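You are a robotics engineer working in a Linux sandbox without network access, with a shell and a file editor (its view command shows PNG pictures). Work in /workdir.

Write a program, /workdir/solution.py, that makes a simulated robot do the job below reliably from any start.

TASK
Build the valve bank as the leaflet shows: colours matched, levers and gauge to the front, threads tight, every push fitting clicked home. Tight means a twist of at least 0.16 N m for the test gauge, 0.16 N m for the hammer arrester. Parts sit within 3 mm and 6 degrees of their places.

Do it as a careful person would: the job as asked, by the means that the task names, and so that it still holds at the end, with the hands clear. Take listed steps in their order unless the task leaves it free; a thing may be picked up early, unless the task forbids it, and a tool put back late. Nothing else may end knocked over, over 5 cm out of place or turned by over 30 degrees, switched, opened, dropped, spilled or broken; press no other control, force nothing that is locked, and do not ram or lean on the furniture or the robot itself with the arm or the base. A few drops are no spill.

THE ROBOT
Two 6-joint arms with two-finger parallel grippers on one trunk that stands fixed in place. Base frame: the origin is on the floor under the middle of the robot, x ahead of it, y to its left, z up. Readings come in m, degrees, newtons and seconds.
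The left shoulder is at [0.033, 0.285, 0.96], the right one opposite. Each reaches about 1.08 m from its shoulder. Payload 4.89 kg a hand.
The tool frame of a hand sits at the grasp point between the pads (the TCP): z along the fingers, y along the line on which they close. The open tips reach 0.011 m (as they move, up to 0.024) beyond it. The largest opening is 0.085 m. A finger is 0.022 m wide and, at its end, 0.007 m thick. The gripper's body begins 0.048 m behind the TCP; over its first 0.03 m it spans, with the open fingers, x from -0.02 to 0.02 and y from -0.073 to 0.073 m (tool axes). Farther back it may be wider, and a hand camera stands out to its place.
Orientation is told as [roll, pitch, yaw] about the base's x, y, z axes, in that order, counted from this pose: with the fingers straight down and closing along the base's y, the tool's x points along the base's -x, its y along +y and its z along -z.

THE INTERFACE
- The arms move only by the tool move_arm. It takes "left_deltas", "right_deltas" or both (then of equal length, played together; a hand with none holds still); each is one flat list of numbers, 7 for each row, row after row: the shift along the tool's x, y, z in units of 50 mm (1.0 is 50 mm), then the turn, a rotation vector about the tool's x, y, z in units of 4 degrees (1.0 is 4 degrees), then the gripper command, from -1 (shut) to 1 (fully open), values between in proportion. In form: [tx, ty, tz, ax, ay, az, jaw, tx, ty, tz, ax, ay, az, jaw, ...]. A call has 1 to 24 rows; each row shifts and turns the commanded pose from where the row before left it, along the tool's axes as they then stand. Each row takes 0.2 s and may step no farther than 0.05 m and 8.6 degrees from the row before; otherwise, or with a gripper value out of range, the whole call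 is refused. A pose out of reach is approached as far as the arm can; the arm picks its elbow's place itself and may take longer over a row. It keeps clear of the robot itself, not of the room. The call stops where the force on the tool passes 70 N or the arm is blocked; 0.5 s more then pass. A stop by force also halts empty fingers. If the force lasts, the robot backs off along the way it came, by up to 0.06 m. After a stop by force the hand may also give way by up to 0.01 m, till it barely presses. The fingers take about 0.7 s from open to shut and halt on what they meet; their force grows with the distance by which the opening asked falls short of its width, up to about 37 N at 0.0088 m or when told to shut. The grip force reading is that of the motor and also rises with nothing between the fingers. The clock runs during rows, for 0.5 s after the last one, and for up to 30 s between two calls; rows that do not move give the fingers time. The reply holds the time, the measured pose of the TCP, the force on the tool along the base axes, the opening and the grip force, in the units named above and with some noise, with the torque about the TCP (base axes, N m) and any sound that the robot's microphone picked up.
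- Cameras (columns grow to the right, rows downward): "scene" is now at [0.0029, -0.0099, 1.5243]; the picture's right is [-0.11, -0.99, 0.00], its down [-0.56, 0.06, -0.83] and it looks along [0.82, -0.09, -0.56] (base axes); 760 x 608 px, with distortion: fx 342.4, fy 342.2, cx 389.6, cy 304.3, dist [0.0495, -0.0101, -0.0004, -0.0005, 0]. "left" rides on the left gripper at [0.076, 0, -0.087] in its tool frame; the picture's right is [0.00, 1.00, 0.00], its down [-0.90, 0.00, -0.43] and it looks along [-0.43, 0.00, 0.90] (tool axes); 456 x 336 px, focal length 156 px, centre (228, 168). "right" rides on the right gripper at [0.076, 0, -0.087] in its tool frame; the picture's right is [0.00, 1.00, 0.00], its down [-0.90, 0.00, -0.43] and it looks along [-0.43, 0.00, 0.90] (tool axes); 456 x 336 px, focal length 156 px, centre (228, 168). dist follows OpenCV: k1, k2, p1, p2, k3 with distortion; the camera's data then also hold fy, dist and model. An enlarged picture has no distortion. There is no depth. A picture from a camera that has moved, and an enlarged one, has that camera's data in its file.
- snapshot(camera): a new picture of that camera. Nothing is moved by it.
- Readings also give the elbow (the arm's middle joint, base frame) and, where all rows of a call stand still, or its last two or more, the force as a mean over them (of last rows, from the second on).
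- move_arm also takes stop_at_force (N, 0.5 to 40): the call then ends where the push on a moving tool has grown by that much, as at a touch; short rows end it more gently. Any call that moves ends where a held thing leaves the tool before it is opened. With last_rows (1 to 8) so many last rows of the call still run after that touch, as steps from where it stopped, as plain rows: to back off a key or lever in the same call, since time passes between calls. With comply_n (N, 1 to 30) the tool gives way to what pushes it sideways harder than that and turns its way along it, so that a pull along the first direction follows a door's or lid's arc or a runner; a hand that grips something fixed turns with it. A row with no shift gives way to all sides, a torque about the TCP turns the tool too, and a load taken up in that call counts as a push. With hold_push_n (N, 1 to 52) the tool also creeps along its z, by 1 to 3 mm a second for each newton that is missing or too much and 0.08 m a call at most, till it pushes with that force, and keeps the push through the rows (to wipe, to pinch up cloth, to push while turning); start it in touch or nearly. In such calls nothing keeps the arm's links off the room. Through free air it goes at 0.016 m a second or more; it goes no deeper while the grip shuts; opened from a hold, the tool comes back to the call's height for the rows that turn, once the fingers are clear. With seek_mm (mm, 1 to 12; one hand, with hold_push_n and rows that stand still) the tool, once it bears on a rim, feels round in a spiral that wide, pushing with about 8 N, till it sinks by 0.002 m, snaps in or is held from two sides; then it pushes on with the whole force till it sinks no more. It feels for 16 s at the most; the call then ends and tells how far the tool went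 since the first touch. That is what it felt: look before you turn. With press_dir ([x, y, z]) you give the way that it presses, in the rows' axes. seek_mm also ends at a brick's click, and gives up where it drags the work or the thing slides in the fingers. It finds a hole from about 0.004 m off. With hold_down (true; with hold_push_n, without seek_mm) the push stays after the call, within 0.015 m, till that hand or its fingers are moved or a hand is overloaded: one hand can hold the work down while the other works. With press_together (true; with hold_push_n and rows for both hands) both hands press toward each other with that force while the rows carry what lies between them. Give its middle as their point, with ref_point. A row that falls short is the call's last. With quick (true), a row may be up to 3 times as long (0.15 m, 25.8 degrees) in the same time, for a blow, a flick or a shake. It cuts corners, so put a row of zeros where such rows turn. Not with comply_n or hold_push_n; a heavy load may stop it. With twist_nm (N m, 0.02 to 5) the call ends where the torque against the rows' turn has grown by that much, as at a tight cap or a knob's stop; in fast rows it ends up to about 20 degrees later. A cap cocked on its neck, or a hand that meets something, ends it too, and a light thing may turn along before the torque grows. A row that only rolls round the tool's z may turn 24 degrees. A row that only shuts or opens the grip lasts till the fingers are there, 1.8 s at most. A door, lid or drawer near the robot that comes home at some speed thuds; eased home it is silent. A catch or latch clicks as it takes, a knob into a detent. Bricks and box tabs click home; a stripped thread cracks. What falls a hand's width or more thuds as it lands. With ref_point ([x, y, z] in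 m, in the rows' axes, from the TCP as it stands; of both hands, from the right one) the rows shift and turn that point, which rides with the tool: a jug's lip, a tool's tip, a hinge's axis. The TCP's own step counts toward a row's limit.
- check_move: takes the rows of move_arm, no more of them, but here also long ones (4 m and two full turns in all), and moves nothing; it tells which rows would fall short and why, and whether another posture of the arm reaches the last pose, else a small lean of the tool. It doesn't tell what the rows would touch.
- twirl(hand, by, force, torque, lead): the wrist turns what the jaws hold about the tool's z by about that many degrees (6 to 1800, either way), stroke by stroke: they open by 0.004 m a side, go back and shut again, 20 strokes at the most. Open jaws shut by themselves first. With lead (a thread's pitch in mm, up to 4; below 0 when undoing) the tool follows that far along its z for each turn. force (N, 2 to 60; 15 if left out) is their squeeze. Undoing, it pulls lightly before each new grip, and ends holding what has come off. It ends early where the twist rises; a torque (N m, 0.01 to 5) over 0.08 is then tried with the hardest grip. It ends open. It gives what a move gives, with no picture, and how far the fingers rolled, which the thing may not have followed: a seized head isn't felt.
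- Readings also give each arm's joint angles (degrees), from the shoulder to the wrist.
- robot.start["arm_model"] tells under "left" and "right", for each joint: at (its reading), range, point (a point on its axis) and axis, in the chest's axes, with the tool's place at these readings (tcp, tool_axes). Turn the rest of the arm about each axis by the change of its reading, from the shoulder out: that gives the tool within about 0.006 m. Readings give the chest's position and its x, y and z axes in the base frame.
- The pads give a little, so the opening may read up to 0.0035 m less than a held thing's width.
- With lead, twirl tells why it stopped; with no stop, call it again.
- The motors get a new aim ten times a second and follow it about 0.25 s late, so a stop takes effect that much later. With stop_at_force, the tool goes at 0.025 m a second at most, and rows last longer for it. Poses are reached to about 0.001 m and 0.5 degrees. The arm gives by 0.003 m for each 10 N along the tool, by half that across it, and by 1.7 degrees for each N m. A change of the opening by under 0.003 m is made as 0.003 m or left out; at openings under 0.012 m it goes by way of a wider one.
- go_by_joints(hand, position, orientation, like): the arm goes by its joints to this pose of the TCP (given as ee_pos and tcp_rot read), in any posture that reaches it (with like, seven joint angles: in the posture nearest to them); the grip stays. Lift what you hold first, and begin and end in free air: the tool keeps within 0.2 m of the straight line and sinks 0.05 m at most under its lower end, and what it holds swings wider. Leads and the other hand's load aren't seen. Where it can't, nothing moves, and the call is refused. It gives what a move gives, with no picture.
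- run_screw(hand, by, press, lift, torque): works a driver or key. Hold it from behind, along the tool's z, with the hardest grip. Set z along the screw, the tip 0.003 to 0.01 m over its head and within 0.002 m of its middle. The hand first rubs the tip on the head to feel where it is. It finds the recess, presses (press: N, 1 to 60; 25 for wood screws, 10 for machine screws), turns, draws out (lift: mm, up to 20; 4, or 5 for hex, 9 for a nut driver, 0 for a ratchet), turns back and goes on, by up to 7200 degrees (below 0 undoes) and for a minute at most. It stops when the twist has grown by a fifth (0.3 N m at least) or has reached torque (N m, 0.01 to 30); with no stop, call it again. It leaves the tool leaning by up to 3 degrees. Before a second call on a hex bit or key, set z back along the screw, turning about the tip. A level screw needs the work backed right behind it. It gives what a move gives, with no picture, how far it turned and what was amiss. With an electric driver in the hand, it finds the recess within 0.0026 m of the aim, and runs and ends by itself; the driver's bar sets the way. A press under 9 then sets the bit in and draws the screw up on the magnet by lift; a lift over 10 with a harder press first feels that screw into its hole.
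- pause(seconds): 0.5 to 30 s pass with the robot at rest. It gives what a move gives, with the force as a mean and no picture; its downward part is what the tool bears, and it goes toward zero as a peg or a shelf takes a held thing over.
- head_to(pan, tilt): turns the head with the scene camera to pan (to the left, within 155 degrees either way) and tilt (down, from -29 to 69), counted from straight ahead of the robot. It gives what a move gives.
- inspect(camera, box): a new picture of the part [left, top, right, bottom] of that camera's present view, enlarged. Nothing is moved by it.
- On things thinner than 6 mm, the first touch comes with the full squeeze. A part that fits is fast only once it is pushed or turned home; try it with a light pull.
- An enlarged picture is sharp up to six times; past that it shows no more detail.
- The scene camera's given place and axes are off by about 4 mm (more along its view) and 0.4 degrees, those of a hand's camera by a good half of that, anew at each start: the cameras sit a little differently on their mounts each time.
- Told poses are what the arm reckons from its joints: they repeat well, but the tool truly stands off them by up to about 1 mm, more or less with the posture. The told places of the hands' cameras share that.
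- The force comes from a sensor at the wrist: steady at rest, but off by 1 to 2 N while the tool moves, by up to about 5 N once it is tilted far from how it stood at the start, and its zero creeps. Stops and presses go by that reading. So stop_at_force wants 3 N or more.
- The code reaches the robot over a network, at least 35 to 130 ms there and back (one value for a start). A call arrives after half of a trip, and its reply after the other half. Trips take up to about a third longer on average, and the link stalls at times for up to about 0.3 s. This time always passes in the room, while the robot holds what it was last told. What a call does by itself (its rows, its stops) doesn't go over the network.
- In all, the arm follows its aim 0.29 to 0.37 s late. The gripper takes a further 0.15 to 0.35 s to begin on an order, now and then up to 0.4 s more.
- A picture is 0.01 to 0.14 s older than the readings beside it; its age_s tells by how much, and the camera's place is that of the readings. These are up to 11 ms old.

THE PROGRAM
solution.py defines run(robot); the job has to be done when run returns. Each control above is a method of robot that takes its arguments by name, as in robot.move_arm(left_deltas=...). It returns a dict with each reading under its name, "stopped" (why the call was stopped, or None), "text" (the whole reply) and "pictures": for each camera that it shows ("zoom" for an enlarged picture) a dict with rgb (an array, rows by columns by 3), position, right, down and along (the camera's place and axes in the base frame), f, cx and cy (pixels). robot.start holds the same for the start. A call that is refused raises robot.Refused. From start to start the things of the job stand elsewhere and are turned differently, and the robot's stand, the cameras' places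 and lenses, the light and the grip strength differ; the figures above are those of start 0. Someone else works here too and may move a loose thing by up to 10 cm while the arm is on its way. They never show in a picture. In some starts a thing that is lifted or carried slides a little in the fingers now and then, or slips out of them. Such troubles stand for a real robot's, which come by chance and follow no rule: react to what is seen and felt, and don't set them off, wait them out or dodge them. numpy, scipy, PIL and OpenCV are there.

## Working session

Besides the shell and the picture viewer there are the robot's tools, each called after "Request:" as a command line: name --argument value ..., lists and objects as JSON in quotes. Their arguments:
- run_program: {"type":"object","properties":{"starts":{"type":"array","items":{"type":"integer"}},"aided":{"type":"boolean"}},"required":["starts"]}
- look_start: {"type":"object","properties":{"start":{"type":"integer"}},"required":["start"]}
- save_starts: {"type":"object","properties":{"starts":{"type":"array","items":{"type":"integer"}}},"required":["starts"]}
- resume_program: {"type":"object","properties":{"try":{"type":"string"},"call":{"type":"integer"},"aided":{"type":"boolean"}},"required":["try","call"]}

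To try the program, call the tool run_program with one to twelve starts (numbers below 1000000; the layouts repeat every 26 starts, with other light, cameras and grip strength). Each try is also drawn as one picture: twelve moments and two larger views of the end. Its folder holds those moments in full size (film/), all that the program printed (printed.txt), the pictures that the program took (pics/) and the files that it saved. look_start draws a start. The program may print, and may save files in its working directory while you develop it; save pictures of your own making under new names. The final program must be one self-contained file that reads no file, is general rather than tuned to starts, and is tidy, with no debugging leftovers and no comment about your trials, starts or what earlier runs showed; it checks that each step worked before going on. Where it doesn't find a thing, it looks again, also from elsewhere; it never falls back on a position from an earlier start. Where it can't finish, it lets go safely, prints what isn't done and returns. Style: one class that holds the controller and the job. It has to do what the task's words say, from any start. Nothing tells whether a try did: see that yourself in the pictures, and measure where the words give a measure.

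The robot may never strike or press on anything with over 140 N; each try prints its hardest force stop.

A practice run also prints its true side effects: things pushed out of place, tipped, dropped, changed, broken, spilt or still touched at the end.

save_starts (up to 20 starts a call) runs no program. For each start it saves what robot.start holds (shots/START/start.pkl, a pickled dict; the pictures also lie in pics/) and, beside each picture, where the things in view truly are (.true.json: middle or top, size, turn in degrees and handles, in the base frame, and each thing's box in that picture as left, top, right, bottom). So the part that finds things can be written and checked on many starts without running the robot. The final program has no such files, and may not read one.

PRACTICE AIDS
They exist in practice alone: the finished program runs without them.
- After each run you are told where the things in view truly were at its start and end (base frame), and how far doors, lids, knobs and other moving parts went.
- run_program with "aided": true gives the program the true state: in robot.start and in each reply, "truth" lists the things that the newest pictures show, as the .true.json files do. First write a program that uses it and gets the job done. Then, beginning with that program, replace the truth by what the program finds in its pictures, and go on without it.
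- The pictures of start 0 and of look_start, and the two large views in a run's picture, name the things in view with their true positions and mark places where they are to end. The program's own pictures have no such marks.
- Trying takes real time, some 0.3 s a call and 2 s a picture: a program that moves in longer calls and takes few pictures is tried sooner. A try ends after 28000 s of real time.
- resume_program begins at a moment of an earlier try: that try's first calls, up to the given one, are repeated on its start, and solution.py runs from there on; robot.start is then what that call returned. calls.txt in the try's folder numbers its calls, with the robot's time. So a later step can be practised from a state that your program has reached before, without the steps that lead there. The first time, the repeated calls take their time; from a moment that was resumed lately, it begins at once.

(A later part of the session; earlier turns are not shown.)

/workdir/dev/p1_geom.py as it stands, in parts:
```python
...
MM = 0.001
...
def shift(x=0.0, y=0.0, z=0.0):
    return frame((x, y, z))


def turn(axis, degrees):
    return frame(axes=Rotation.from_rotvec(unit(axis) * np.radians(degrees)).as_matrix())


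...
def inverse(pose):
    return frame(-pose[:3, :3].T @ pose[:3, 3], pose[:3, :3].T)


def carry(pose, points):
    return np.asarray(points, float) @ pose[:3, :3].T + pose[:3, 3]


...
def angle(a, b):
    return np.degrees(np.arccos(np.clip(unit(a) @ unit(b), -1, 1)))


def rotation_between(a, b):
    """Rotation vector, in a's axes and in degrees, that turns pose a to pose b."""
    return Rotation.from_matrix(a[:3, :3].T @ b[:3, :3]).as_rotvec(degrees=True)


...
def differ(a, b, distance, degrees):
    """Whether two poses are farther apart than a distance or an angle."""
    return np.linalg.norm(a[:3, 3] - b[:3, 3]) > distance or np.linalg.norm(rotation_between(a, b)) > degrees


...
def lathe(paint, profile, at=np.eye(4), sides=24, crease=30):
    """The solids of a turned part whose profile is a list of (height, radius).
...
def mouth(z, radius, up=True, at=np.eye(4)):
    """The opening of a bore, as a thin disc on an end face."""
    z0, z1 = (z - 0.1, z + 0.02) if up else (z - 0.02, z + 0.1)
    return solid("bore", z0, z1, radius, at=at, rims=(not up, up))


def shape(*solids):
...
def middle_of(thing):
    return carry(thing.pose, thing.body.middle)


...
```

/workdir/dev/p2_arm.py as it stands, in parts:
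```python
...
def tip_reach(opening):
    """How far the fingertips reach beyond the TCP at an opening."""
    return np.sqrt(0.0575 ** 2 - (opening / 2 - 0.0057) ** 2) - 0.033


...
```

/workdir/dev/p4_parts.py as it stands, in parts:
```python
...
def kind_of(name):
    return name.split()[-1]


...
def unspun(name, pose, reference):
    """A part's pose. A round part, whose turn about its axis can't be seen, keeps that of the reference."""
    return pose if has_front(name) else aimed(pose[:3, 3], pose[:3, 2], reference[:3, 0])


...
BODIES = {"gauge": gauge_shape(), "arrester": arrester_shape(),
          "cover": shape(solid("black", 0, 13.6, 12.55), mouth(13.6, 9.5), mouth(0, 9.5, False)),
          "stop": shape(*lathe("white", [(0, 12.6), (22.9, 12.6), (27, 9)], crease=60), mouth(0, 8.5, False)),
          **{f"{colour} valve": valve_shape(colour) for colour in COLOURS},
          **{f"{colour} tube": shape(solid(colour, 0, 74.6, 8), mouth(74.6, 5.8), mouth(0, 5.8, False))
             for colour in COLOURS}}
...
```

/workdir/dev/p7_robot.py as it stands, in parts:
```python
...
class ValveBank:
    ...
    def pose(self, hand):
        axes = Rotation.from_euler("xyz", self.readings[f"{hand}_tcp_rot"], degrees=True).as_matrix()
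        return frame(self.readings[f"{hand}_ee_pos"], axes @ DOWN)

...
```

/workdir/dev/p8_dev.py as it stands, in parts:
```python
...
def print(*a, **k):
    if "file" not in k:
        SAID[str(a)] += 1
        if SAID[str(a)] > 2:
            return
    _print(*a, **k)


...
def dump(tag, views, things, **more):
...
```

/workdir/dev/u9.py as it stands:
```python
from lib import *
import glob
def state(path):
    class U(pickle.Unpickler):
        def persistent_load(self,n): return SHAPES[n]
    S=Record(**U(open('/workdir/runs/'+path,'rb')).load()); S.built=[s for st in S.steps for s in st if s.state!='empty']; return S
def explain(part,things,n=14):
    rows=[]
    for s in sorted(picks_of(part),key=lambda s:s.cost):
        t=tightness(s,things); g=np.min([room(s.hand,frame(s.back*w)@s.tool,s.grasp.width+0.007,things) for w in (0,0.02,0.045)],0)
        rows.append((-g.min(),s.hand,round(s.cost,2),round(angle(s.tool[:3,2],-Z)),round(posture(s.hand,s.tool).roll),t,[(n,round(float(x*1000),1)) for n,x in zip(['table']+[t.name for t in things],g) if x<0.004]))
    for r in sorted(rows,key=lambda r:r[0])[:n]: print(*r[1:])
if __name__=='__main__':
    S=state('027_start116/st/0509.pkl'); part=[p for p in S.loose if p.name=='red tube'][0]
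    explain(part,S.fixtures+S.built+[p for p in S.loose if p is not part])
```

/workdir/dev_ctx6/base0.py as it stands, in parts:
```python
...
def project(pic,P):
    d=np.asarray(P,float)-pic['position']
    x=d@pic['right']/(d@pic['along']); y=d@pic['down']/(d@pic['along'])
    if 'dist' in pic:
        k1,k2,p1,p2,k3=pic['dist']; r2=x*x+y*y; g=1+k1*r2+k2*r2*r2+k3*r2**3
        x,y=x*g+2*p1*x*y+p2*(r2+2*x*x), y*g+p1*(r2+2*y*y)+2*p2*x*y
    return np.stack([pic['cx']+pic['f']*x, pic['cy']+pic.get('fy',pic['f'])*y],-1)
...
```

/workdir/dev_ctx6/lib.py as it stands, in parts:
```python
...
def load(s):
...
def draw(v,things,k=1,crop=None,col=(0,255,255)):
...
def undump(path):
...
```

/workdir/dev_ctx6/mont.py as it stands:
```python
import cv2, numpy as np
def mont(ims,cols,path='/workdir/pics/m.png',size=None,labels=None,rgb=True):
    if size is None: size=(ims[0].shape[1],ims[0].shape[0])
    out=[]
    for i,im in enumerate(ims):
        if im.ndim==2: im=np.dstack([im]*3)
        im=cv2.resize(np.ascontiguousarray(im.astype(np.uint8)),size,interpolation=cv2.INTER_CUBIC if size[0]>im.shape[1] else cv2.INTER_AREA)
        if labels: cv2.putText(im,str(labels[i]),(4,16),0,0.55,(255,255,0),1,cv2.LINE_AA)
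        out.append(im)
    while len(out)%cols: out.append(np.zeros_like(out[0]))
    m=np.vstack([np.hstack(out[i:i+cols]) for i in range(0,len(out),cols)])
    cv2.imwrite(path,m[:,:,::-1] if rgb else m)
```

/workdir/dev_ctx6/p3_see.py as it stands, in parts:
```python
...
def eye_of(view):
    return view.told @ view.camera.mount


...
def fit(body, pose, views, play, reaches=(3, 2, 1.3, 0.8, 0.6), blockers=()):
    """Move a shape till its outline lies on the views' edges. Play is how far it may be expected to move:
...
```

```bash
cd /workdir/dev && cat t25.py; ls ../runs | tail -30; df -h /workdir | tail -1
```

```text
from lib import *
import glob
from multiprocessing import Pool
def measure(name,body,tool,before,width,views):
    pads,fits=tip_reach(width)-0.01,[]
    for x,z,pitch in itertools.product((0,-4,4,-8,8),(0,-4,4,8),(0,-10,10)):
        guess=tool@shift(x*MM,0,pads+z*MM)@turn(Y,pitch)@shift(z=-pads)@inverse(before)
        pose,confirmed=fit(body,guess,views,[2,2,2,3,3,3],(3,2,1.3,0.8))
        fits.append((confirmed-0.05*any((x,z,pitch)),pose))
    pose,confirmed=refit(name,max(fits,key=lambda f:f[0])[1],views,[1,1,1,1.5,1.5,1.5])
    after=inverse(unspun(name,pose,tool@inverse(before)))@tool
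    a,b=inverse(before),inverse(after); P=np.array([0,0,pads])
    d=carry(b@inverse(a),P)-P
    return np.r_[d*1000,a[:3,:3]@rotation_between(a,b),fits[0][0],confirmed]
def one(f):
    d=undump(f); name=d.things[0].name; out=[]
    for extra in (0,5):
        for v in d.views: 
            if extra: shade(v.blind,v,gripper(round(d.width/MM)-extra).solids,d.tool,3); v.paints={}
        out.append(measure(name,BODIES[name],d.tool,d.grasp,d.width,d.views))
    return f[14:],name,out
if __name__=='__main__':
    F=sorted(glob.glob('/workdir/runs/030_*/dbg/*_held.pkl'))
    with Pool(2) as p: R=p.map(one,F,4)
    pickle.dump(R,open('/tmp/R25.pkl','wb'))
024_start8
025_start0
026_start3
027_start106
027_start109
027_start111
027_start113
027_start114
027_start115
027_start116
027_start117
027_start118
027_start119
027_start3
027_start6
028_start116
029_start116
030_start120
030_start121
030_start122
030_start123
030_start124
030_start125
030_start126
030_start127
030_start128
030_start129
030_start135
030_start145
031_start123
/dev/vda        252G  6.8G   75G   9% /
```

```bash
cd /workdir/dev && cat > t26.py <<'E'
from lib import *
import glob
from multiprocessing import Pool
def rep(name,pose,tool,before,pads):
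    after=inverse(unspun(name,pose,tool@inverse(before)))@tool
    a,b=inverse(before),inverse(after); P=np.array([0,0,pads])
    return np.r_[(carry(b@inverse(a),P)-P)*1000,a[:3,:3]@rotation_between(a,b)]
def one(f):
    d=undump(f); name=d.things[0].name; body=BODIES[name]; tool,before,views=d.tool,d.grasp,d.views
    pads,fits=tip_reach(d.width)-0.01,[]
    p0,c0=fit(body,tool@inverse(before),views,[1,1,1,0.05,0.05,0.05],(3,2,1.3,0.8,0.7))
    for x,z,pitch in itertools.product((0,-4,4,-8,8),(0,-4,4,8),(0,-10,10)):
        guess=tool@shift(x*MM,0,pads+z*MM)@turn(Y,pitch)@shift(z=-pads)@inverse(before)
        fits.append(fit(body,guess,views,[2,2,2,3,3,3],(3,2,1.3,0.8)))
    p1,c1=fit(body,max(fits,key=lambda f:f[1])[0],views,[1,1,1,1.5,1.5,1.5],(2,1.3,1,0.8,0.7))
    hand='left' if abs(carry(inverse(tool),eye_of(views[0])[:3,3])[0]-0.076)<0.01 and tool[1,3]>0.0 else 'right'
    return f[14:],name,rep(name,p0,tool,before,pads),c0,rep(name,p1,tool,before,pads),c1,np.degrees(np.arctan2(tool[0,1],tool[1,1])),views[1].told[2,3]>1.4
if __name__=='__main__':
    F=sorted(glob.glob('/workdir/runs/030_*/dbg/*_held.pkl'))
    with Pool(2) as p: R=p.map(one,F,4)
    pickle.dump(R,open('/tmp/R26.pkl','wb'))
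E
time ./py t26.py; cat > /tmp/a.py <<'E'
from lib import *
R=pickle.load(open('/tmp/R26.pkl','rb')); np.set_printoptions(precision=1)
print(len(R))
for f,n,a,c0,b,c1,az,head in sorted(R,key=lambda r:(kind_of(r[1]),r[5]-r[3])):
    if np.linalg.norm(b[3:])>2.5 or np.linalg.norm(b[:3])>2.5 or np.linalg.norm(a[:3])>2: print(f[9:21],n[-8:],'H' if head else '-','az%4.0f'%az,a[:3],'%.2f %.2f %+.2f'%(c0,c1,c1-c0),b)
E
./py /tmp/a.py
```

```text
270
126/dbg/0155 arrester H az -60 [-1.1 -0.5  2.7] 0.78 0.81 +0.03 [-0.9 -0.5  3.   0.1 -0.4  0. ]
120/dbg/0132 arrester H az -60 [ 1.9  0.  -1. ] 0.61 0.71 +0.10 [ 1.   0.4 -1.2  0.6  1.1  0. ]
123/dbg/0159 arrester H az -60 [0.6 1.1 1.9] 0.66 0.82 +0.16 [-0.7  1.   2.  -0.3  1.6  0. ]
122/dbg/0465 cover H az  30 [-0.7  0.1 -2.5] 0.88 0.90 +0.01 [-0.4  0.1 -2.9 -0.1 -0.5  0. ]
126/dbg/0531 cover H az  30 [ 0.  -0.6 -2. ] 0.87 0.89 +0.03 [ 0.4 -0.6 -2.4  0.8 -0.4 -0.1]
120/dbg/0553 cover H az -30 [ 1.7 -0.6 -1.1] 0.83 0.86 +0.03 [ 2.1 -0.5 -1.6  0.4  0.4  0. ]
135/dbg/0116 gauge - az  54 [ 1.6  1.4 -0.7] 0.71 0.80 +0.08 [ 1.3  1.3 -0.3 -0.9  1.  -0.3]
126/dbg/0034 gauge - az-115 [ 1.5 -0.9 -1.1] 0.66 0.75 +0.09 [ 1.6 -0.4 -1.3 -1.2 -3.6 -1.3]
126/dbg/0048 gauge - az  65 [-0.6  0.6 -0.3] 0.67 0.81 +0.15 [-1.7 -0.3  0.  -1.   2.  -1.6]
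123/dbg/0044 gauge H az -90 [ 0.1 -0.2  0.2] 0.26 0.80 +0.54 [-0.4  0.3  8.1  0.8 -2.3 -0.7]
124/dbg/0620 stop H az -15 [0.3 0.3 0.3] 0.91 0.87 -0.04 [-0.5  0.1  0.8 -1.1  2.9 -0. ]
125/dbg/0732 stop H az -15 [-0.   0.2  0. ] 0.89 0.88 -0.01 [ 1.   0.3 -0.8  0.5 -3.3  0. ]
120/dbg/0634 stop H az -15 [0.2 0.5 0. ] 0.69 0.67 -0.01 [-0.2  0.5  0.3 -0.1  4.   0. ]
127/dbg/0685 stop H az -15 [-0.1  0.8  1.2] 0.91 0.90 -0.01 [ 1.3  1.   0.3  0.8 -5.3  0. ]
122/dbg/0593 stop H az  15 [-0.1 -0.2  0.5] 0.91 0.90 -0.00 [ 0.7 -0.2 -0.1 -0.2 -2.9  0. ]
125/dbg/0726 stop H az -15 [ 0.8 -0.4 -0.1] 0.89 0.91 +0.01 [ 1.9 -0.3 -1.1  0.4 -3.1  0. ]
120/dbg/0628 stop H az -15 [ 0.4 -0.6 -0.1] 0.73 0.75 +0.02 [ 0.1 -0.7 -0.1 -1.1  4.   0.5]
145/dbg/0641 stop H az -30 [ 1.  -0.4 -0.2] 0.81 0.83 +0.02 [ 1.9 -0.4 -1.  -0.7 -2.8  0.1]
124/dbg/0652 stop H az  15 [-0.  -0.3 -0.1] 0.92 0.94 +0.02 [-0.8 -0.3  0.5  0.4  2.6 -0.1]
135/dbg/0708 stop H az -15 [-0.2  0.8 -0. ] 0.83 0.85 +0.02 [ 1.4  0.9 -1.4  0.4 -4.9 -0. ]
135/dbg/0681 stop H az  15 [ 0.2 -0.2 -0. ] 0.83 0.88 +0.05 [ 1.6 -0.2 -1.3 -0.3 -4.1 -0. ]
129/dbg/0611 stop H az -15 [ 0.  -0.6  0.3] 0.82 0.88 +0.06 [ 1.5 -0.6 -1.  -0.2 -4.8  0.1]
120/dbg/0661 stop H az -15 [ 0.2 -0.5 -0.4] 0.65 0.72 +0.07 [-0.  -0.4  0.4  0.  -3.8  0. ]
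127/dbg/0688 stop H az -15 [-0.2 -0.1 -0.1] 0.82 0.91 +0.09 [-1.5 -0.2  0.9 -0.7  4.7  0. ]
121/dbg/0608 stop H az -15 [ 0.6  0.1 -1.3] 0.75 0.88 +0.12 [ 2.3  0.2 -2.5 -0.1 -4.9  0.1]
120/dbg/0690 stop H az -15 [ 0.9 -0.6 -0.2] 0.64 0.78 +0.14 [ 3.6 -0.4 -2.5  0.4 -8.3  0.1]
125/dbg/0686 stop H az -15 [ 0.3 -0.4 -1.6] 0.60 0.80 +0.20 [ 3.9 -0.3 -5.1  0.6 -8.4  0. ]
125/dbg/0689 stop H az  90 [-0.5  0.6 -0.4] 0.65 0.87 +0.22 [-2.7  0.8  2.8 -0.3  7.4  0.1]
123/dbg/0478 low tube H az  30 [-0.9  1.2  0.1] 0.81 0.85 +0.03 [ 1.7  1.7 -0.2  0.6 -3.  -0.2]
123/dbg/0446 een tube H az  15 [0.2 0.7 0.1] 0.69 0.81 +0.12 [-6.3  1.1  2.2  0.5  6.6 -0.1]
120/dbg/0407 lue tube H az  15 [ 1.4  0.2 -0.7] 0.71 0.85 +0.14 [ 2.7  0.2 -2.7 -0.  -0.6 -0. ]
123/dbg/0399 red tube H az  15 [-0.5  0.8 -0.1] 0.64 0.78 +0.14 [-5.8  1.2 -0.7  0.5  6.  -0.1]
123/dbg/0618 lue tube H az  15 [-0.1  0.8  0.8] 0.58 0.75 +0.16 [-4.1  1.1  1.3  0.4  3.8 -0. ]
128/dbg/0310 ue valve H az  18 [-1.4  0.8  1.4] 0.74 0.75 +0.00 [-1.5  0.8  1.5  0.2  0.2  0.2]
124/dbg/0309 ue valve H az  70 [0.3 1.4 1.5] 0.76 0.78 +0.01 [ 0.2  1.5  1.5  0.1  0.2 -0.7]
128/dbg/0298 ue valve - az -90 [ 1.8 -1.2  0.4] 0.71 0.73 +0.02 [ 1.8 -0.7  0.4  0.   0.  -0.7]
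120/dbg/0339 en valve - az  90 [-2.   0.1  1.6] 0.59 0.65 +0.06 [-1.8  0.2  1.3 -0.6  0.8  0.4]
127/dbg/0308 ed valve - az 155 [ 0.6  1.  -1. ] 0.55 0.64 +0.09 [ 0.5  0.9  0.  -0.2  5.3  0.3]
135/dbg/0381 ue valve - az 153 [ 0.7  1.  -2.2] 0.60 0.75 +0.15 [ 0.6  1.4 -0.9 -1.1  2.5 -1.1]
135/dbg/0393 ue valve H az -70 [-1.2 -0.4  1.6] 0.52 0.68 +0.15 [-1.4 -1.1  1.9 -0.7  0.5  2.3]
123/dbg/0367 ue valve H az  18 [-0.6  0.2  1.5] 0.55 0.71 +0.16 [ 1.2  0.1 -0.  -0.4 -2.8  0.1]
123/dbg/0318 ow valve H az  18 [-1.   1.4  2.9] 0.51 0.69 +0.17 [-0.2  1.1  1.2  0.5 -1.8  1.6]
126/dbg/0334 ed valve H az  -0 [-1.2 -0.4  1.1] 0.37 0.63 +0.26 [-1.1 -0.4  1.1 -2.3 -0.2 -5.2]
126/dbg/0257 en valve H az  18 [0.5 0.1 0.5] 0.41 0.68 +0.27 [ 2.  -0.5 -0.7  0.3 -3.   2.5]
123/dbg/0350 ue valve - az  90 [ 1.4 -0.4 -2.1] 0.32 0.61 +0.29 [ 1.5  1.4 -2.1  1.1 -0.7  2.8]
127/dbg/0325 ed valve H az -90 [-1.8 -0.8  3.2] 0.48 0.80 +0.32 [-1.1 -0.8  1.2  0.9 -2.4  1.5]
real	1m53.500s
user	3m22.858s
sys	0m0.953s
```

```bash
cd /workdir/dev && cat > /tmp/a.py <<'E'
from lib import *
ims=[]
for f in ('030_start123/dbg/0399_held','030_start125/dbg/0686_held','030_start125/dbg/0689_held'):
    d=undump(f); t=d.things[0]; p0=d.tool@inverse(d.grasp); row=[]
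    for v in d.views:
        for P in (None,p0,t.pose):
            im=draw(v,[] if P is None else [(t.body,P)],2,(middle_of(t),0.045 if 'tube' in t.name else 0.03))
            row.append(cv2.resize(im,(330,330*74//100)) if 'tube' not in t.name or 1 else im)
    ims.append(np.hstack(row))
cv2.imwrite('/workdir/pics/m.png',np.vstack(ims)[:,:,::-1])
E
./py /tmp/a.py
```

```text
(no output)
```

View /workdir/pics/m.png

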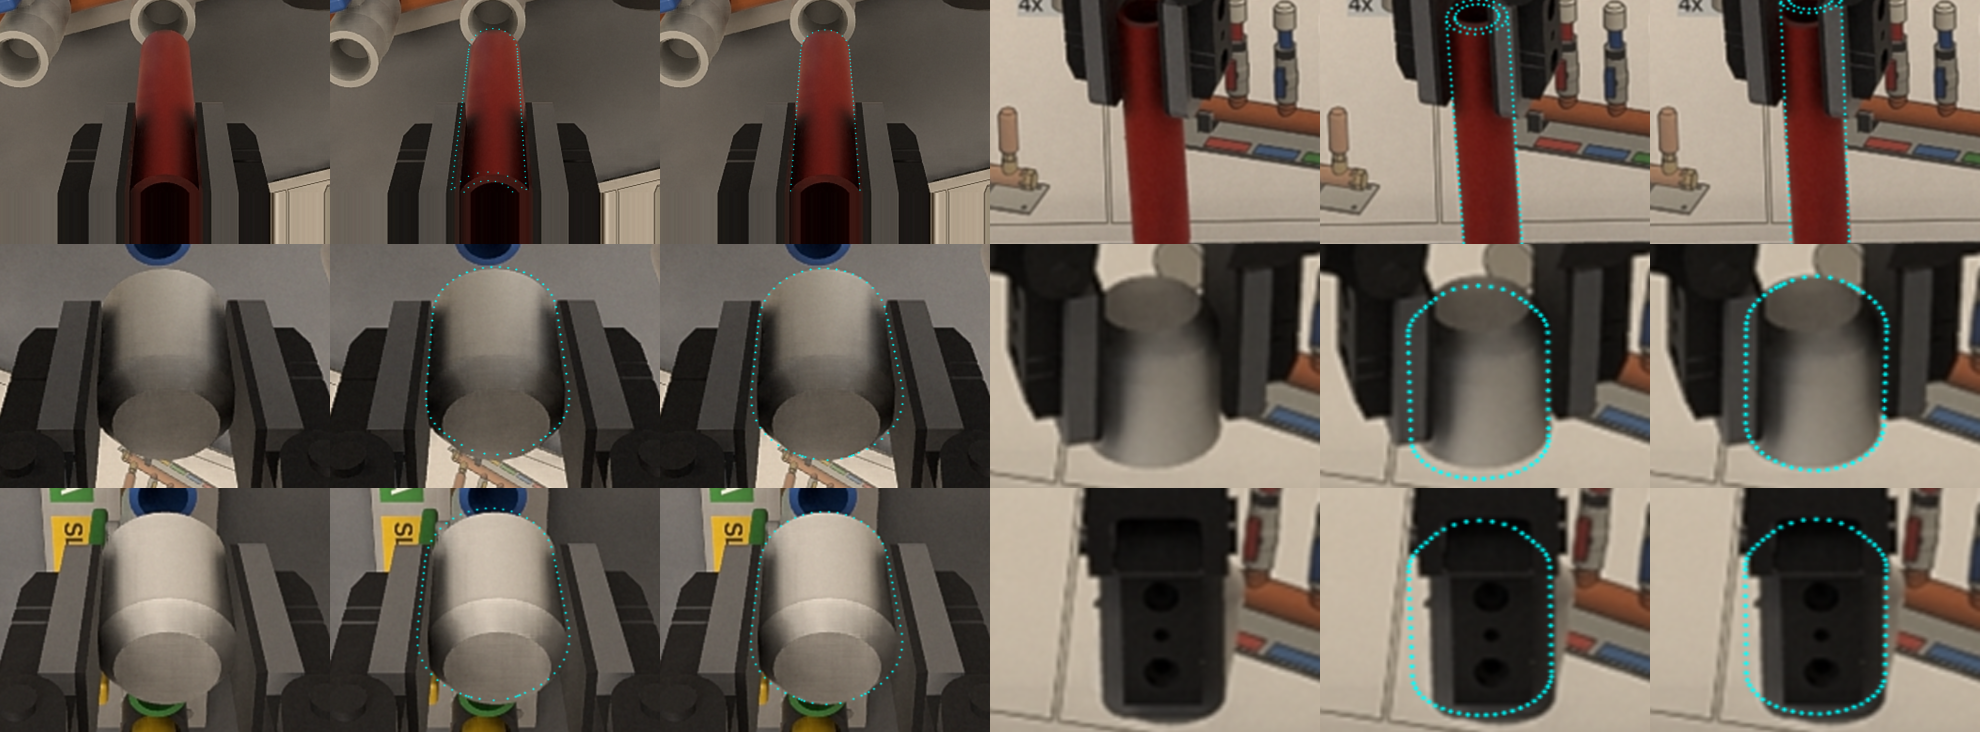

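```bash
cd /workdir/dev && cat > t27.py <<'E'
from t26 import *
def stop(crease): return shape(*lathe("white", [(0, 12.6), (22.9, 12.6), (27, 9)], crease=crease), mouth(0, 8.5, False))
V=[stop(60),stop(45),stop(30)]
def two(f):
    d=undump(f); name=d.things[0].name
    if name!='stop': return None
    tool,before,views=d.tool,d.grasp,d.views; out=[]
    pads=tip_reach(d.width)-0.01
    for body in V:
        fits=[]
        for x,z,pitch in itertools.product((0,-4,4,-8,8),(0,-4,4,8),(0,-10,10)):
            guess=tool@shift(x*MM,0,pads+z*MM)@turn(Y,pitch)@shift(z=-pads)@inverse(before)
            p,c=fit(body,guess,views,[2,2,2,3,3,3],(3,2,1.3,0.8)); fits.append((p,c-0.05*any((x,z,pitch))))
        p1,c1=fit(body,max(fits,key=lambda f:f[1])[0],views,[1,1,1,1.5,1.5,1.5],(2,1.3,1,0.8,0.7))
        out.append(np.r_[rep(name,p1,tool,before,pads)[[0,2,4]],c1])
    return f[23:35],np.array(out)
if __name__=='__main__':
    F=sorted(glob.glob('/workdir/runs/030_*/dbg/*_held.pkl'))
    with Pool(2) as p: R=[r for r in p.map(two,F,4) if r]
    np.set_printoptions(precision=1)
    for f,o in R:
        if abs(o[:,2]).max()>2.5: print(f,*o[:,:3],np.round(o[:,3]*100))
    A=np.array([o for f,o in R]); np.set_printoptions(precision=2); print(len(A),np.sqrt((A**2).mean(0)))
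E
time ./py t27.py
```

```text
120/dbg/0661 [-0.   0.4 -3.8] [ 0.3 -0.2 -2.3] [ 0.3 -0.2 -2. ] [72. 74. 69.]
121/dbg/0608 [ 1.6 -2.  -2.6] [ 1.1 -1.8 -0.7] [ 1.2 -1.8 -0.5] [85. 83. 85.]
124/dbg/0620 [-0.5  0.8  2.9] [0.2 0.3 0.5] [0.2 0.3 0.5] [87. 89. 90.]
125/dbg/0686 [ 3.9 -5.1 -8.4] [ 0.9 -2.4  0. ] [ 0.8 -2.3  0.2] [80. 65. 59.]
125/dbg/0689 [-0.9  0.2  1.2] [-3.   3.3  8.7] [-3.1  3.4  8.9] [80. 92. 92.]
127/dbg/0685 [ 1.3  0.3 -5.3] [-0.2  1.4  0.3] [-0.3  1.4  0.5] [90. 89. 90.]
127/dbg/0688 [-0.8  0.4  2.1] [-1.7  1.   5.7] [-1.7  1.   5.9] [88. 87. 89.]
43 [[0.98 0.99 1.91 0.83]
 [0.9  0.89 1.7  0.82]
 [0.9  0.91 1.72 0.79]]
real	0m31.112s
user	0m58.900s
sys	0m0.528s
```

```bash
cd /workdir/dev && cat > t28.py <<'E'
from t27 import *
def three(f):
    d=undump(f); out=[]
    for t in d.things:
        if t.name=='stop':
            r=[fit(b,t.pose,d.views,[2,2,2,4,4,4],(2,1.3,0.8),[k for k in d.known if np.linalg.norm(middle_of(k)-middle_of(t))>0.003 and k.name!='wall']) for b in V]
            out.append((f[23:40],len(d.views),middle_of(t),angle(t.pose[:3,2],Z),[c for p,c in r],[angle(p[:3,2],Z) for p,c in r]))
    return out
if __name__=='__main__':
    F=sorted(glob.glob('/workdir/runs/030_*/dbg/*_find.pkl')+glob.glob('/workdir/runs/030_*/dbg/*_check.pkl'))
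    F=[f for f in F if any(n=='stop' for n,_ in pickle.load(open(f,'rb'))['things'])]
    with Pool(2) as p: R=sum(p.map(three,F,4),[])
    np.set_printoptions(precision=2)
    for key in ('find','chec'):
      for n in (1,2,4):
        S=[r for r in R if r[1]==n and key in r[0]]
        if S: print(key,n,len(S),np.percentile([r[4] for r in S],[0,5,50],axis=0).T.tolist(), np.sqrt(np.mean([np.square(r[5]) for r in S if r[3]<10],0)))
    for r in R:
        if r[1]>1 and min(r[4])<0.66 or r[3]>10: print(r[0],r[1],r[2],round(r[3]),np.array(r[4]))
E
time ./py t28.py | cut -c1-260
```

```text
find 1 49 [[0.4076690075396983, 0.5803614883871625, 0.9136707161243234], [0.2949416025969306, 0.3900805642770948, 0.7759410579198704], [0.24983644615275422, 0.3540776625429372, 0.8083401823245803]] [0.44 0.39 0.49]
find 2 134 [[0.04932220298519822, 0.4336792254430735, 0.8830041655702741], [0.04932220298519822, 0.358058208668716, 0.7663310516262916], [0.15214100253426716, 0.3137852376428698, 0.7800531036001064]] [0.92 0.61 0.61]
chec 2 39 [[0.7005412263992786, 0.7599220686804297, 0.8953159663845704], [0.6205371290207645, 0.6775250038545595, 0.7813360257828839], [0.5683667537667833, 0.7163965527106616, 0.8006899276530339]] [1.32 0.55 0.54]
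chec 4 1 [[0.9576610250337869, 0.9576610250337869, 0.9576610250337869], [0.7945432038975306, 0.7945432038975306, 0.7945432038975306], [0.8175349589970573, 0.8175349589970573, 0.8175349589970573]] [1.09 1.35 1.37]
120/dbg/0647_chec 2 [0.82 0.02 0.9 ] 1 [0.76 0.68 0.64]
120/dbg/0676_chec 2 [ 0.82 -0.04  0.9 ] 2 [0.7  0.62 0.57]
121/dbg/0017_find 1 [ 0.71 -0.21  0.75] 90 [0.86 0.62 0.56]
127/dbg/0671_find 2 [ 1.   -0.2   0.76] 124 [0.44 0.44 0.31]
127/dbg/0734_find 2 [ 1.   -0.2   0.76] 117 [0.05 0.05 0.19]
127/dbg/0740_find 2 [ 1.   -0.19  0.75] 118 [0.05 0.05 0.15]
127/dbg/0746_find 2 [ 1.   -0.19  0.75] 84 [0.38 0.34 0.22]
127/dbg/0752_find 2 [ 0.99 -0.18  0.77] 80 [0.43 0.37 0.33]
127/dbg/0758_find 2 [ 0.99 -0.18  0.77] 71 [0.46 0.36 0.32]
127/dbg/0765_find 2 [ 0.99 -0.18  0.77] 72 [0.46 0.36 0.31]
127/dbg/0771_find 2 [ 0.99 -0.18  0.77] 71 [0.47 0.36 0.32]
127/dbg/0778_find 2 [ 0.99 -0.18  0.77] 72 [0.47 0.37 0.33]
127/dbg/0784_find 2 [ 0.99 -0.18  0.77] 73 [0.47 0.4  0.35]
127/dbg/0791_find 2 [ 0.99 -0.18  0.77] 75 [0.45 0.39 0.34]
127/dbg/0797_find 2 [ 0.99 -0.18  0.77] 71 [0.46 0.36 0.32]
127/dbg/0803_find 2 [ 0.99 -0.18  0.77] 70 [0.46 0.36 0.32]
127/dbg/0810_find 2 [ 1.   -0.18  0.77] 66 [0.4  0.32 0.29]
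127/dbg/0817_find 2 [ 1.   -0.18  0.77] 81 [0.49 0.44 0.38]
127/dbg/0823_find 2 [ 1.   -0.18  0.77] 79 [0.5  0.44 0.39]
127/dbg/0829_find 2 [ 1.   -0.18  0.77] 78 [0.48 0.44 0.35]
127/dbg/0835_find 2 [ 1.   -0.18  0.77] 78 [0.44 0.39 0.34]
127/dbg/0841_find 2 [ 1.   -0.18  0.77] 76 [0.46 0.41 0.35]
127/dbg/0848_find 2 [ 1.   -0.18  0.77] 74 [0.41 0.36 0.32]
127/dbg/0854_find 2 [ 1.   -0.18  0.77] 81 [0.45 0.41 0.36]
127/dbg/0860_find 2 [ 1.   -0.18  0.77] 78 [0.47 0.41 0.36]
127/dbg/0866_find 2 [ 1.   -0.18  0.77] 75 [0.47 0.4  0.35]
127/dbg/0872_find 2 [ 1.   -0.18  0.77] 76 [0.45 0.39 0.33]
127/dbg/0879_find 2 [ 1.   -0.18  0.77] 74 [0.42 0.36 0.31]
127/dbg/0886_find 2 [ 1.   -0.18  0.77] 81 [0.46 0.42 0.37]
127/dbg/0892_find 2 [ 1.   -0.18  0.77] 81 [0.49 0.43 0.38]
127/dbg/0898_find 2 [ 1.   -0.18  0.77] 78 [0.49 0.43 0.38]
127/dbg/0904_find 2 [ 1.   -0.18  0.77] 72 [0.46 0.39 0.33]
127/dbg/0910_find 2 [ 1.   -0.18  0.77] 83 [0.47 0.42 0.38]
127/dbg/0917_find 2 [ 1.   -0.18  0.77] 81 [0.49 0.44 0.39]
127/dbg/0923_find 2 [ 1.   -0.18  0.77] 79 [0.5  0.45 0.4 ]
127/dbg/0929_find 2 [ 1.   -0.18  0.77] 79 [0.49 0.44 0.39]
127/dbg/0935_find 2 [ 1.   -0.18  0.77] 78 [0.45 0.4  0.32]
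127/dbg/0941_find 2 [ 1.   -0.18  0.77] 79 [0.49 0.44 0.36]
127/dbg/0948_find 2 [ 1.   -0.18  0.77] 78 [0.46 0.44 0.35]
127/dbg/0955_find 2 [ 1.   -0.18  0.77] 74 [0.47 0.41 0.35]
127/dbg/0962_find 2 [ 1.   -0.18  0.77] 80 [0.46 0.42 0.37]
127/dbg/0968_find 2 [ 1.   -0.18  0.77] 70 [0.46 0.36 0.32]
127/dbg/0974_find 2 [ 1.   -0.18  0.77] 74 [0.45 0.39 0.33]
127/dbg/0981_find 2 [ 1.   -0.18  0.77] 80 [0.47 0.43 0.37]
127/dbg/0987_find 2 [ 1.   -0.18  0.77] 78 [0.49 0.44 0.39]
127/dbg/0993_find 2 [ 1.   -0.18  0.77] 79 [0.44 0.4  0.35]
127/dbg/0999_find 2 [ 1.   -0.18  0.77] 79 [0.48 0.43 0.38]
127/dbg/1006_find 2 [ 1.   -0.18  0.77] 71 [0.45 0.35 0.31]
127/dbg/1012_find 2 [ 1.   -0.18  0.77] 70 [0.46 0.36 0.32]
127/dbg/1019_find 2 [ 1.   -0.18  0.77] 71 [0.45 0.35 0.31]
127/dbg/1026_find 2 [ 1.   -0.18  0.77] 71 [0.45 0.36 0.32]
127/dbg/1032_find 2 [ 1.   -0.18  0.77] 75 [0.43 0.38 0.33]
135/dbg/0017_find 1 [0.66 0.41 0.75] 90 [0.41 0.33 0.28]
135/dbg/0086_find 2 [ 0.9  -0.09  0.76] 8 [0.62 0.6  0.65]
real	0m10.070s
user	0m17.944s
sys	0m0.572s
```

```bash
cd /workdir/dev && cat > /tmp/a.py <<'E'
from lib import *
rows=[]
for f in ('030_start127/dbg/0671_find','030_start127/dbg/0752_find'):
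    d=undump(f); lf=[k for k in d.known if k.name=='leaflet'][0]; print(lf.pose)
    rows.append(np.hstack([draw(v,[(t.body,t.pose) for t in d.things+[lf]],1.6) for v in d.views]))
cv2.imwrite('/workdir/pics/m.png',np.vstack(rows)[:,:,::-1])
E
./py /tmp/a.py
```

```text
Traceback (most recent call last):
  File "/tmp/a.py", line 4, in <module>
    d=undump(f); lf=[k for k in d.known if k.name=='leaflet'][0]; print(lf.pose)
                    ~~~~~~~~~~~~~~~~~~~~~~~~~~~~~~~~~~~~~~~~~^^^
IndexError: list index out of range
```

View /workdir/pics/m.png

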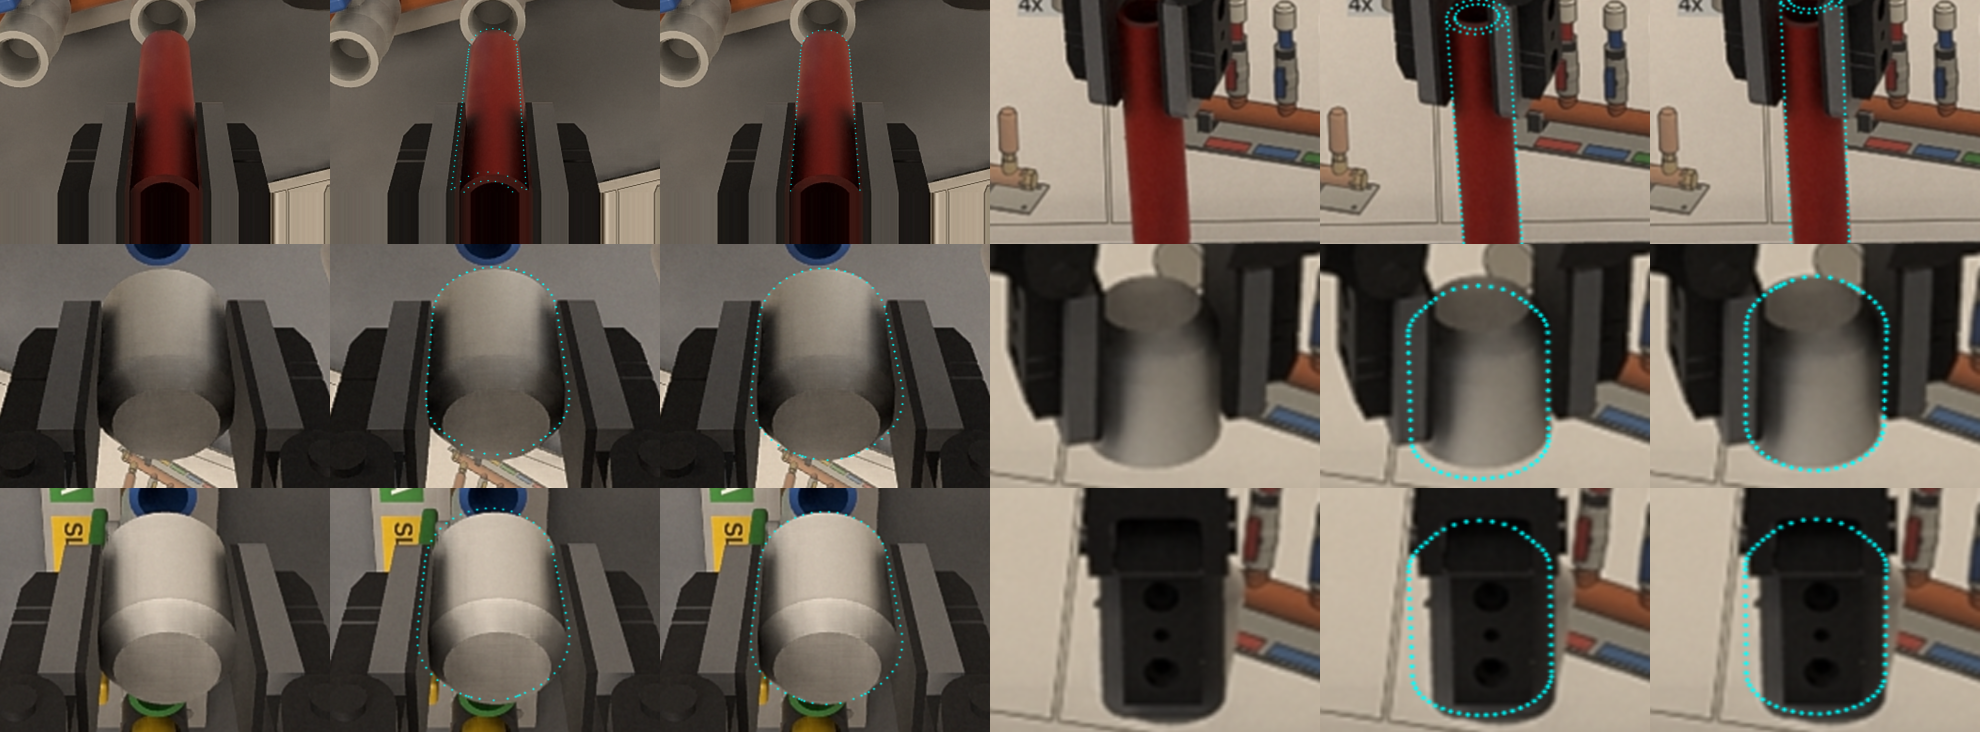

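```bash
cd /workdir/dev && cat > /tmp/a.py <<'E'
from u9 import *
import os
np.set_printoptions(precision=1)
for d in sorted(glob.glob('/workdir/runs/030_*')+glob.glob('/workdir/runs/027_*')):
    first=None; seen=set(); txt=[]
    for f in sorted(glob.glob(d+'/dbg/*_find.pkl')):
        K={n:p for n,p in pickle.load(open(f,'rb'))['known'] if n in ('rack','holder','leaflet')}
        if first is None: first=K; txt.append(' '.join(K))
        for n,p in first.items():
            s=f'{n} lost' if n not in K else f'{n} {np.round((K[n]-p)[:2,3]*1000)} {rotation_between(p,K[n])[2]:.0f}' if differ(p,K[n],0.004,2) else None
            if s and s not in seen: seen.add(s); txt.append(f[-13:-9]+' '+s)
    print(os.path.basename(d),' | '.join(txt))
E
./py /tmp/a.py
```

```text
027_start106 rack holder leaflet
027_start109 rack holder leaflet
027_start111 rack holder leaflet
027_start113 rack holder leaflet
027_start114 rack holder leaflet
027_start115 rack holder leaflet
027_start116 rack holder leaflet
027_start117 rack holder leaflet
027_start118 rack holder leaflet
027_start119 rack holder leaflet
027_start3 rack holder leaflet
027_start6 rack holder leaflet
030_start120 rack holder leaflet
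030_start121 rack holder leaflet | 0447 leaflet [ 3. -8.] -0
030_start122 rack holder leaflet
030_start123 rack holder leaflet
030_start124 rack holder leaflet
030_start125 rack holder leaflet
030_start126 rack holder leaflet
030_start127 rack holder leaflet | 0649 leaflet lost
030_start128 rack holder leaflet
030_start129 rack holder leaflet
030_start135 rack holder leaflet
030_start145 rack holder leaflet
```

```bash
cd /workdir/dev && grep -h "found" ../runs/030_start123/log.txt | tail -22 | cut -c1-150; cat > /tmp/a.py <<'E'
from lib import *
rows=[]
lf=[k for k in undump('030_start127/dbg/0631_find' if 0 else '030_start127/dbg/0632_find').known if k.name=='leaflet'][0]; print(lf.pose)
for f in ('030_start127/dbg/0671_find','030_start127/dbg/0752_find'):
    d=undump(f)
    rows.append(np.hstack([draw(v,[(t.body,t.pose) for t in d.things+[lf]],1.6) for v in d.views]))
cv2.imwrite('/workdir/pics/m.png',np.vstack(rows)[:,:,::-1])
E
./py /tmp/a.py
```

```text
[ 754 1486.3]        found (0s of 1) []
[ 758 1493.4]        found (0s of 1) []
[ 763 1506.7]        found (0s of 1) []
[ 768 1522.3]        found (0s of 1) []
[ 773 1538.9]        found (0s of 1) []
[ 778 1553.4]        found (0s of 1) []
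[ 782 1561.2]        found (0s of 1) []
[ 787 1575.6]        found (2s of 3) [cover@[721, 4, 747]t1 tr1.46, stop@[726, -82, 754]t0 tr1.26]
[ 792 1591.9]        found (0s of 1) []
[ 797 1604.9]        found (0s of 1) []
[ 801 1613.5]        found (0s of 2) [cover@[1004, -221, 747]t1 tr1.48]
[ 806 1627.4]        found (0s of 1) []
[ 811 1640.0]        found (3s of 4) [cover@[716, -151, 747]t1 tr1.50, stop@[659, -158, 754]t0 tr1.28, stop@[727, -82, 754]t0 tr1.20]
[ 816 1656.2]        found (0s of 1) []
[ 820 1662.9]        found (0s of 1) []
[ 825 1676.6]        found (0s of 2) [stop@[793, -385, 754]t1 tr1.26]
[ 829 1683.9]        found (0s of 1) []
[ 834 1697.2]        found (0s of 1) []
[ 839 1709.5]        found (1s of 3) [stop@[734, -354, 754]t1 tr1.34, stop@[793, -386, 754]t1 tr1.18]
[ 843 1717.5]        found (0s of 1) []
[ 847 1724.1]        found (0s of 1) []
[ 851 1731.6]        found (0s of 2) [cover@[670, -533, 747]t2 tr1.45]
[[ 0.996  -0.0895 -0.0003  0.9868]
 [ 0.0895  0.996  -0.0017 -0.1052]
 [ 0.0004  0.0017  1.      0.7399]
 [ 0.      0.      0.      1.    ]]
```

View /workdir/pics/m.png

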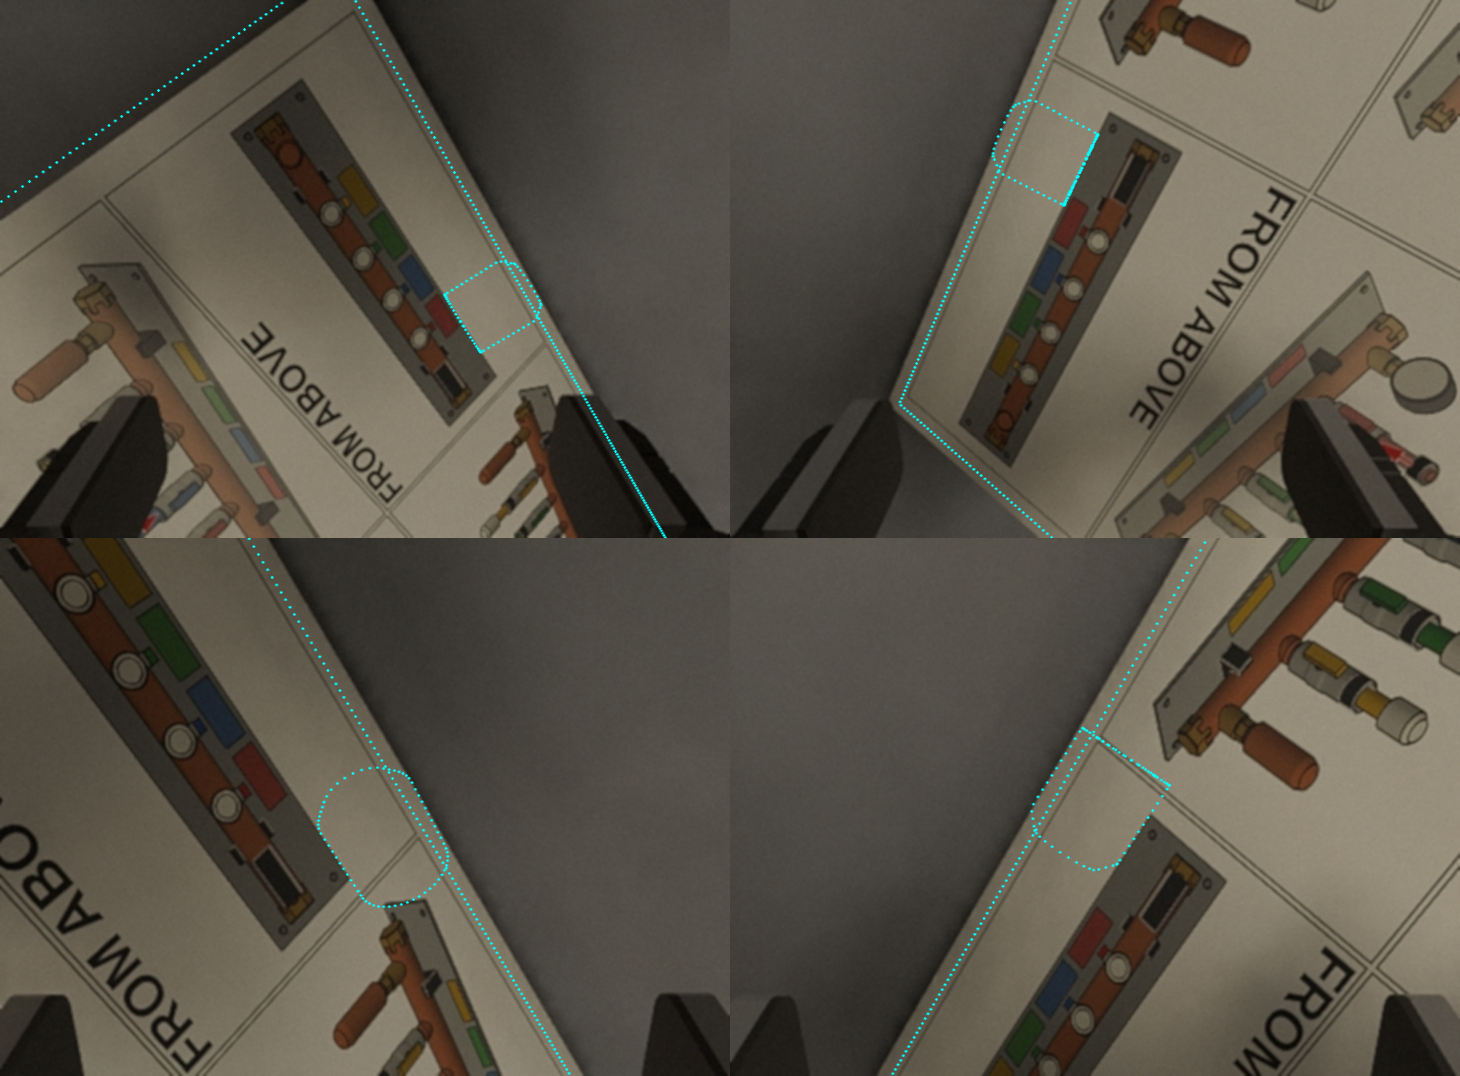

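```bash
cd /workdir/dev && cat > /tmp/a.py <<'E'
from lib import *
import glob
c=[]
for f in sorted(glob.glob('/workdir/runs/030_start123/dbg/*_find.pkl'))[30:]+sorted(glob.glob('/workdir/runs/027_start11[67]/dbg/*_find.pkl'))[30:]:
    d=undump(f); lf=[k for k in d.known if k.name=='leaflet'][0]
    for v in d.views:
        e=carry(inverse(lf.pose),eye_of(v)[:3,3])
        if abs(e[1])>0.24 and e[2]<0.5:
            P=carry(lf.pose,[(x,np.sign(e[1])*0.212,z) for x,z in ((0,0),(0.1,0),(0.19,0),(0.05,0.087))]); u=project(v,P)
            n=((u>0)&(u<v.size)).all(1).sum()
            if n>=3: c.append((n+abs(e[1]),f,draw(v,[(lf.body,lf.pose)],1.4)))
c.sort(key=lambda r:-r[0]); print([(round(a,2),f[14:]) for a,f,_ in c[:20]])
ims=[im for _,_,im in c[:12:2]]
cv2.imwrite('/workdir/pics/m.png',np.vstack([np.hstack(ims[:3]),np.hstack(ims[3:6])])[:,:,::-1])
E
./py /tmp/a.py
```

```text
[(np.float64(4.35), '030_start123/dbg/0684_find.pkl'), (np.float64(4.35), '030_start123/dbg/0792_find.pkl'), (np.float64(4.34), '027_start116/dbg/1337_find.pkl'), (np.float64(4.34), '027_start116/dbg/1245_find.pkl'), (np.float64(4.34), '027_start116/dbg/0933_find.pkl'), (np.float64(4.32), '027_start116/dbg/1020_find.pkl'), (np.float64(4.32), '027_start116/dbg/0972_find.pkl'), (np.float64(4.32), '027_start116/dbg/0880_find.pkl'), (np.float64(4.32), '027_start116/dbg/1284_find.pkl'), (np.float64(4.32), '027_start116/dbg/1192_find.pkl'), (np.float64(4.32), '027_start116/dbg/0804_find.pkl'), (np.float64(4.32), '027_start116/dbg/1116_find.pkl'), (np.float64(4.32), '027_start116/dbg/1068_find.pkl'), (np.float64(4.31), '030_start123/dbg/0801_find.pkl'), (np.float64(4.31), '030_start123/dbg/0693_find.pkl'), (np.float64(3.47), '027_start116/dbg/1028_find.pkl'), (np.float64(3.47), '027_start116/dbg/1292_find.pkl'),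 (np.float64(3.47), '027_start116/dbg/1200_find.pkl'), (np.float64(3.47), '027_start116/dbg/0888_find.pkl'), (np.float64(3.47), '027_start116/dbg/1076_find.pkl')]
```

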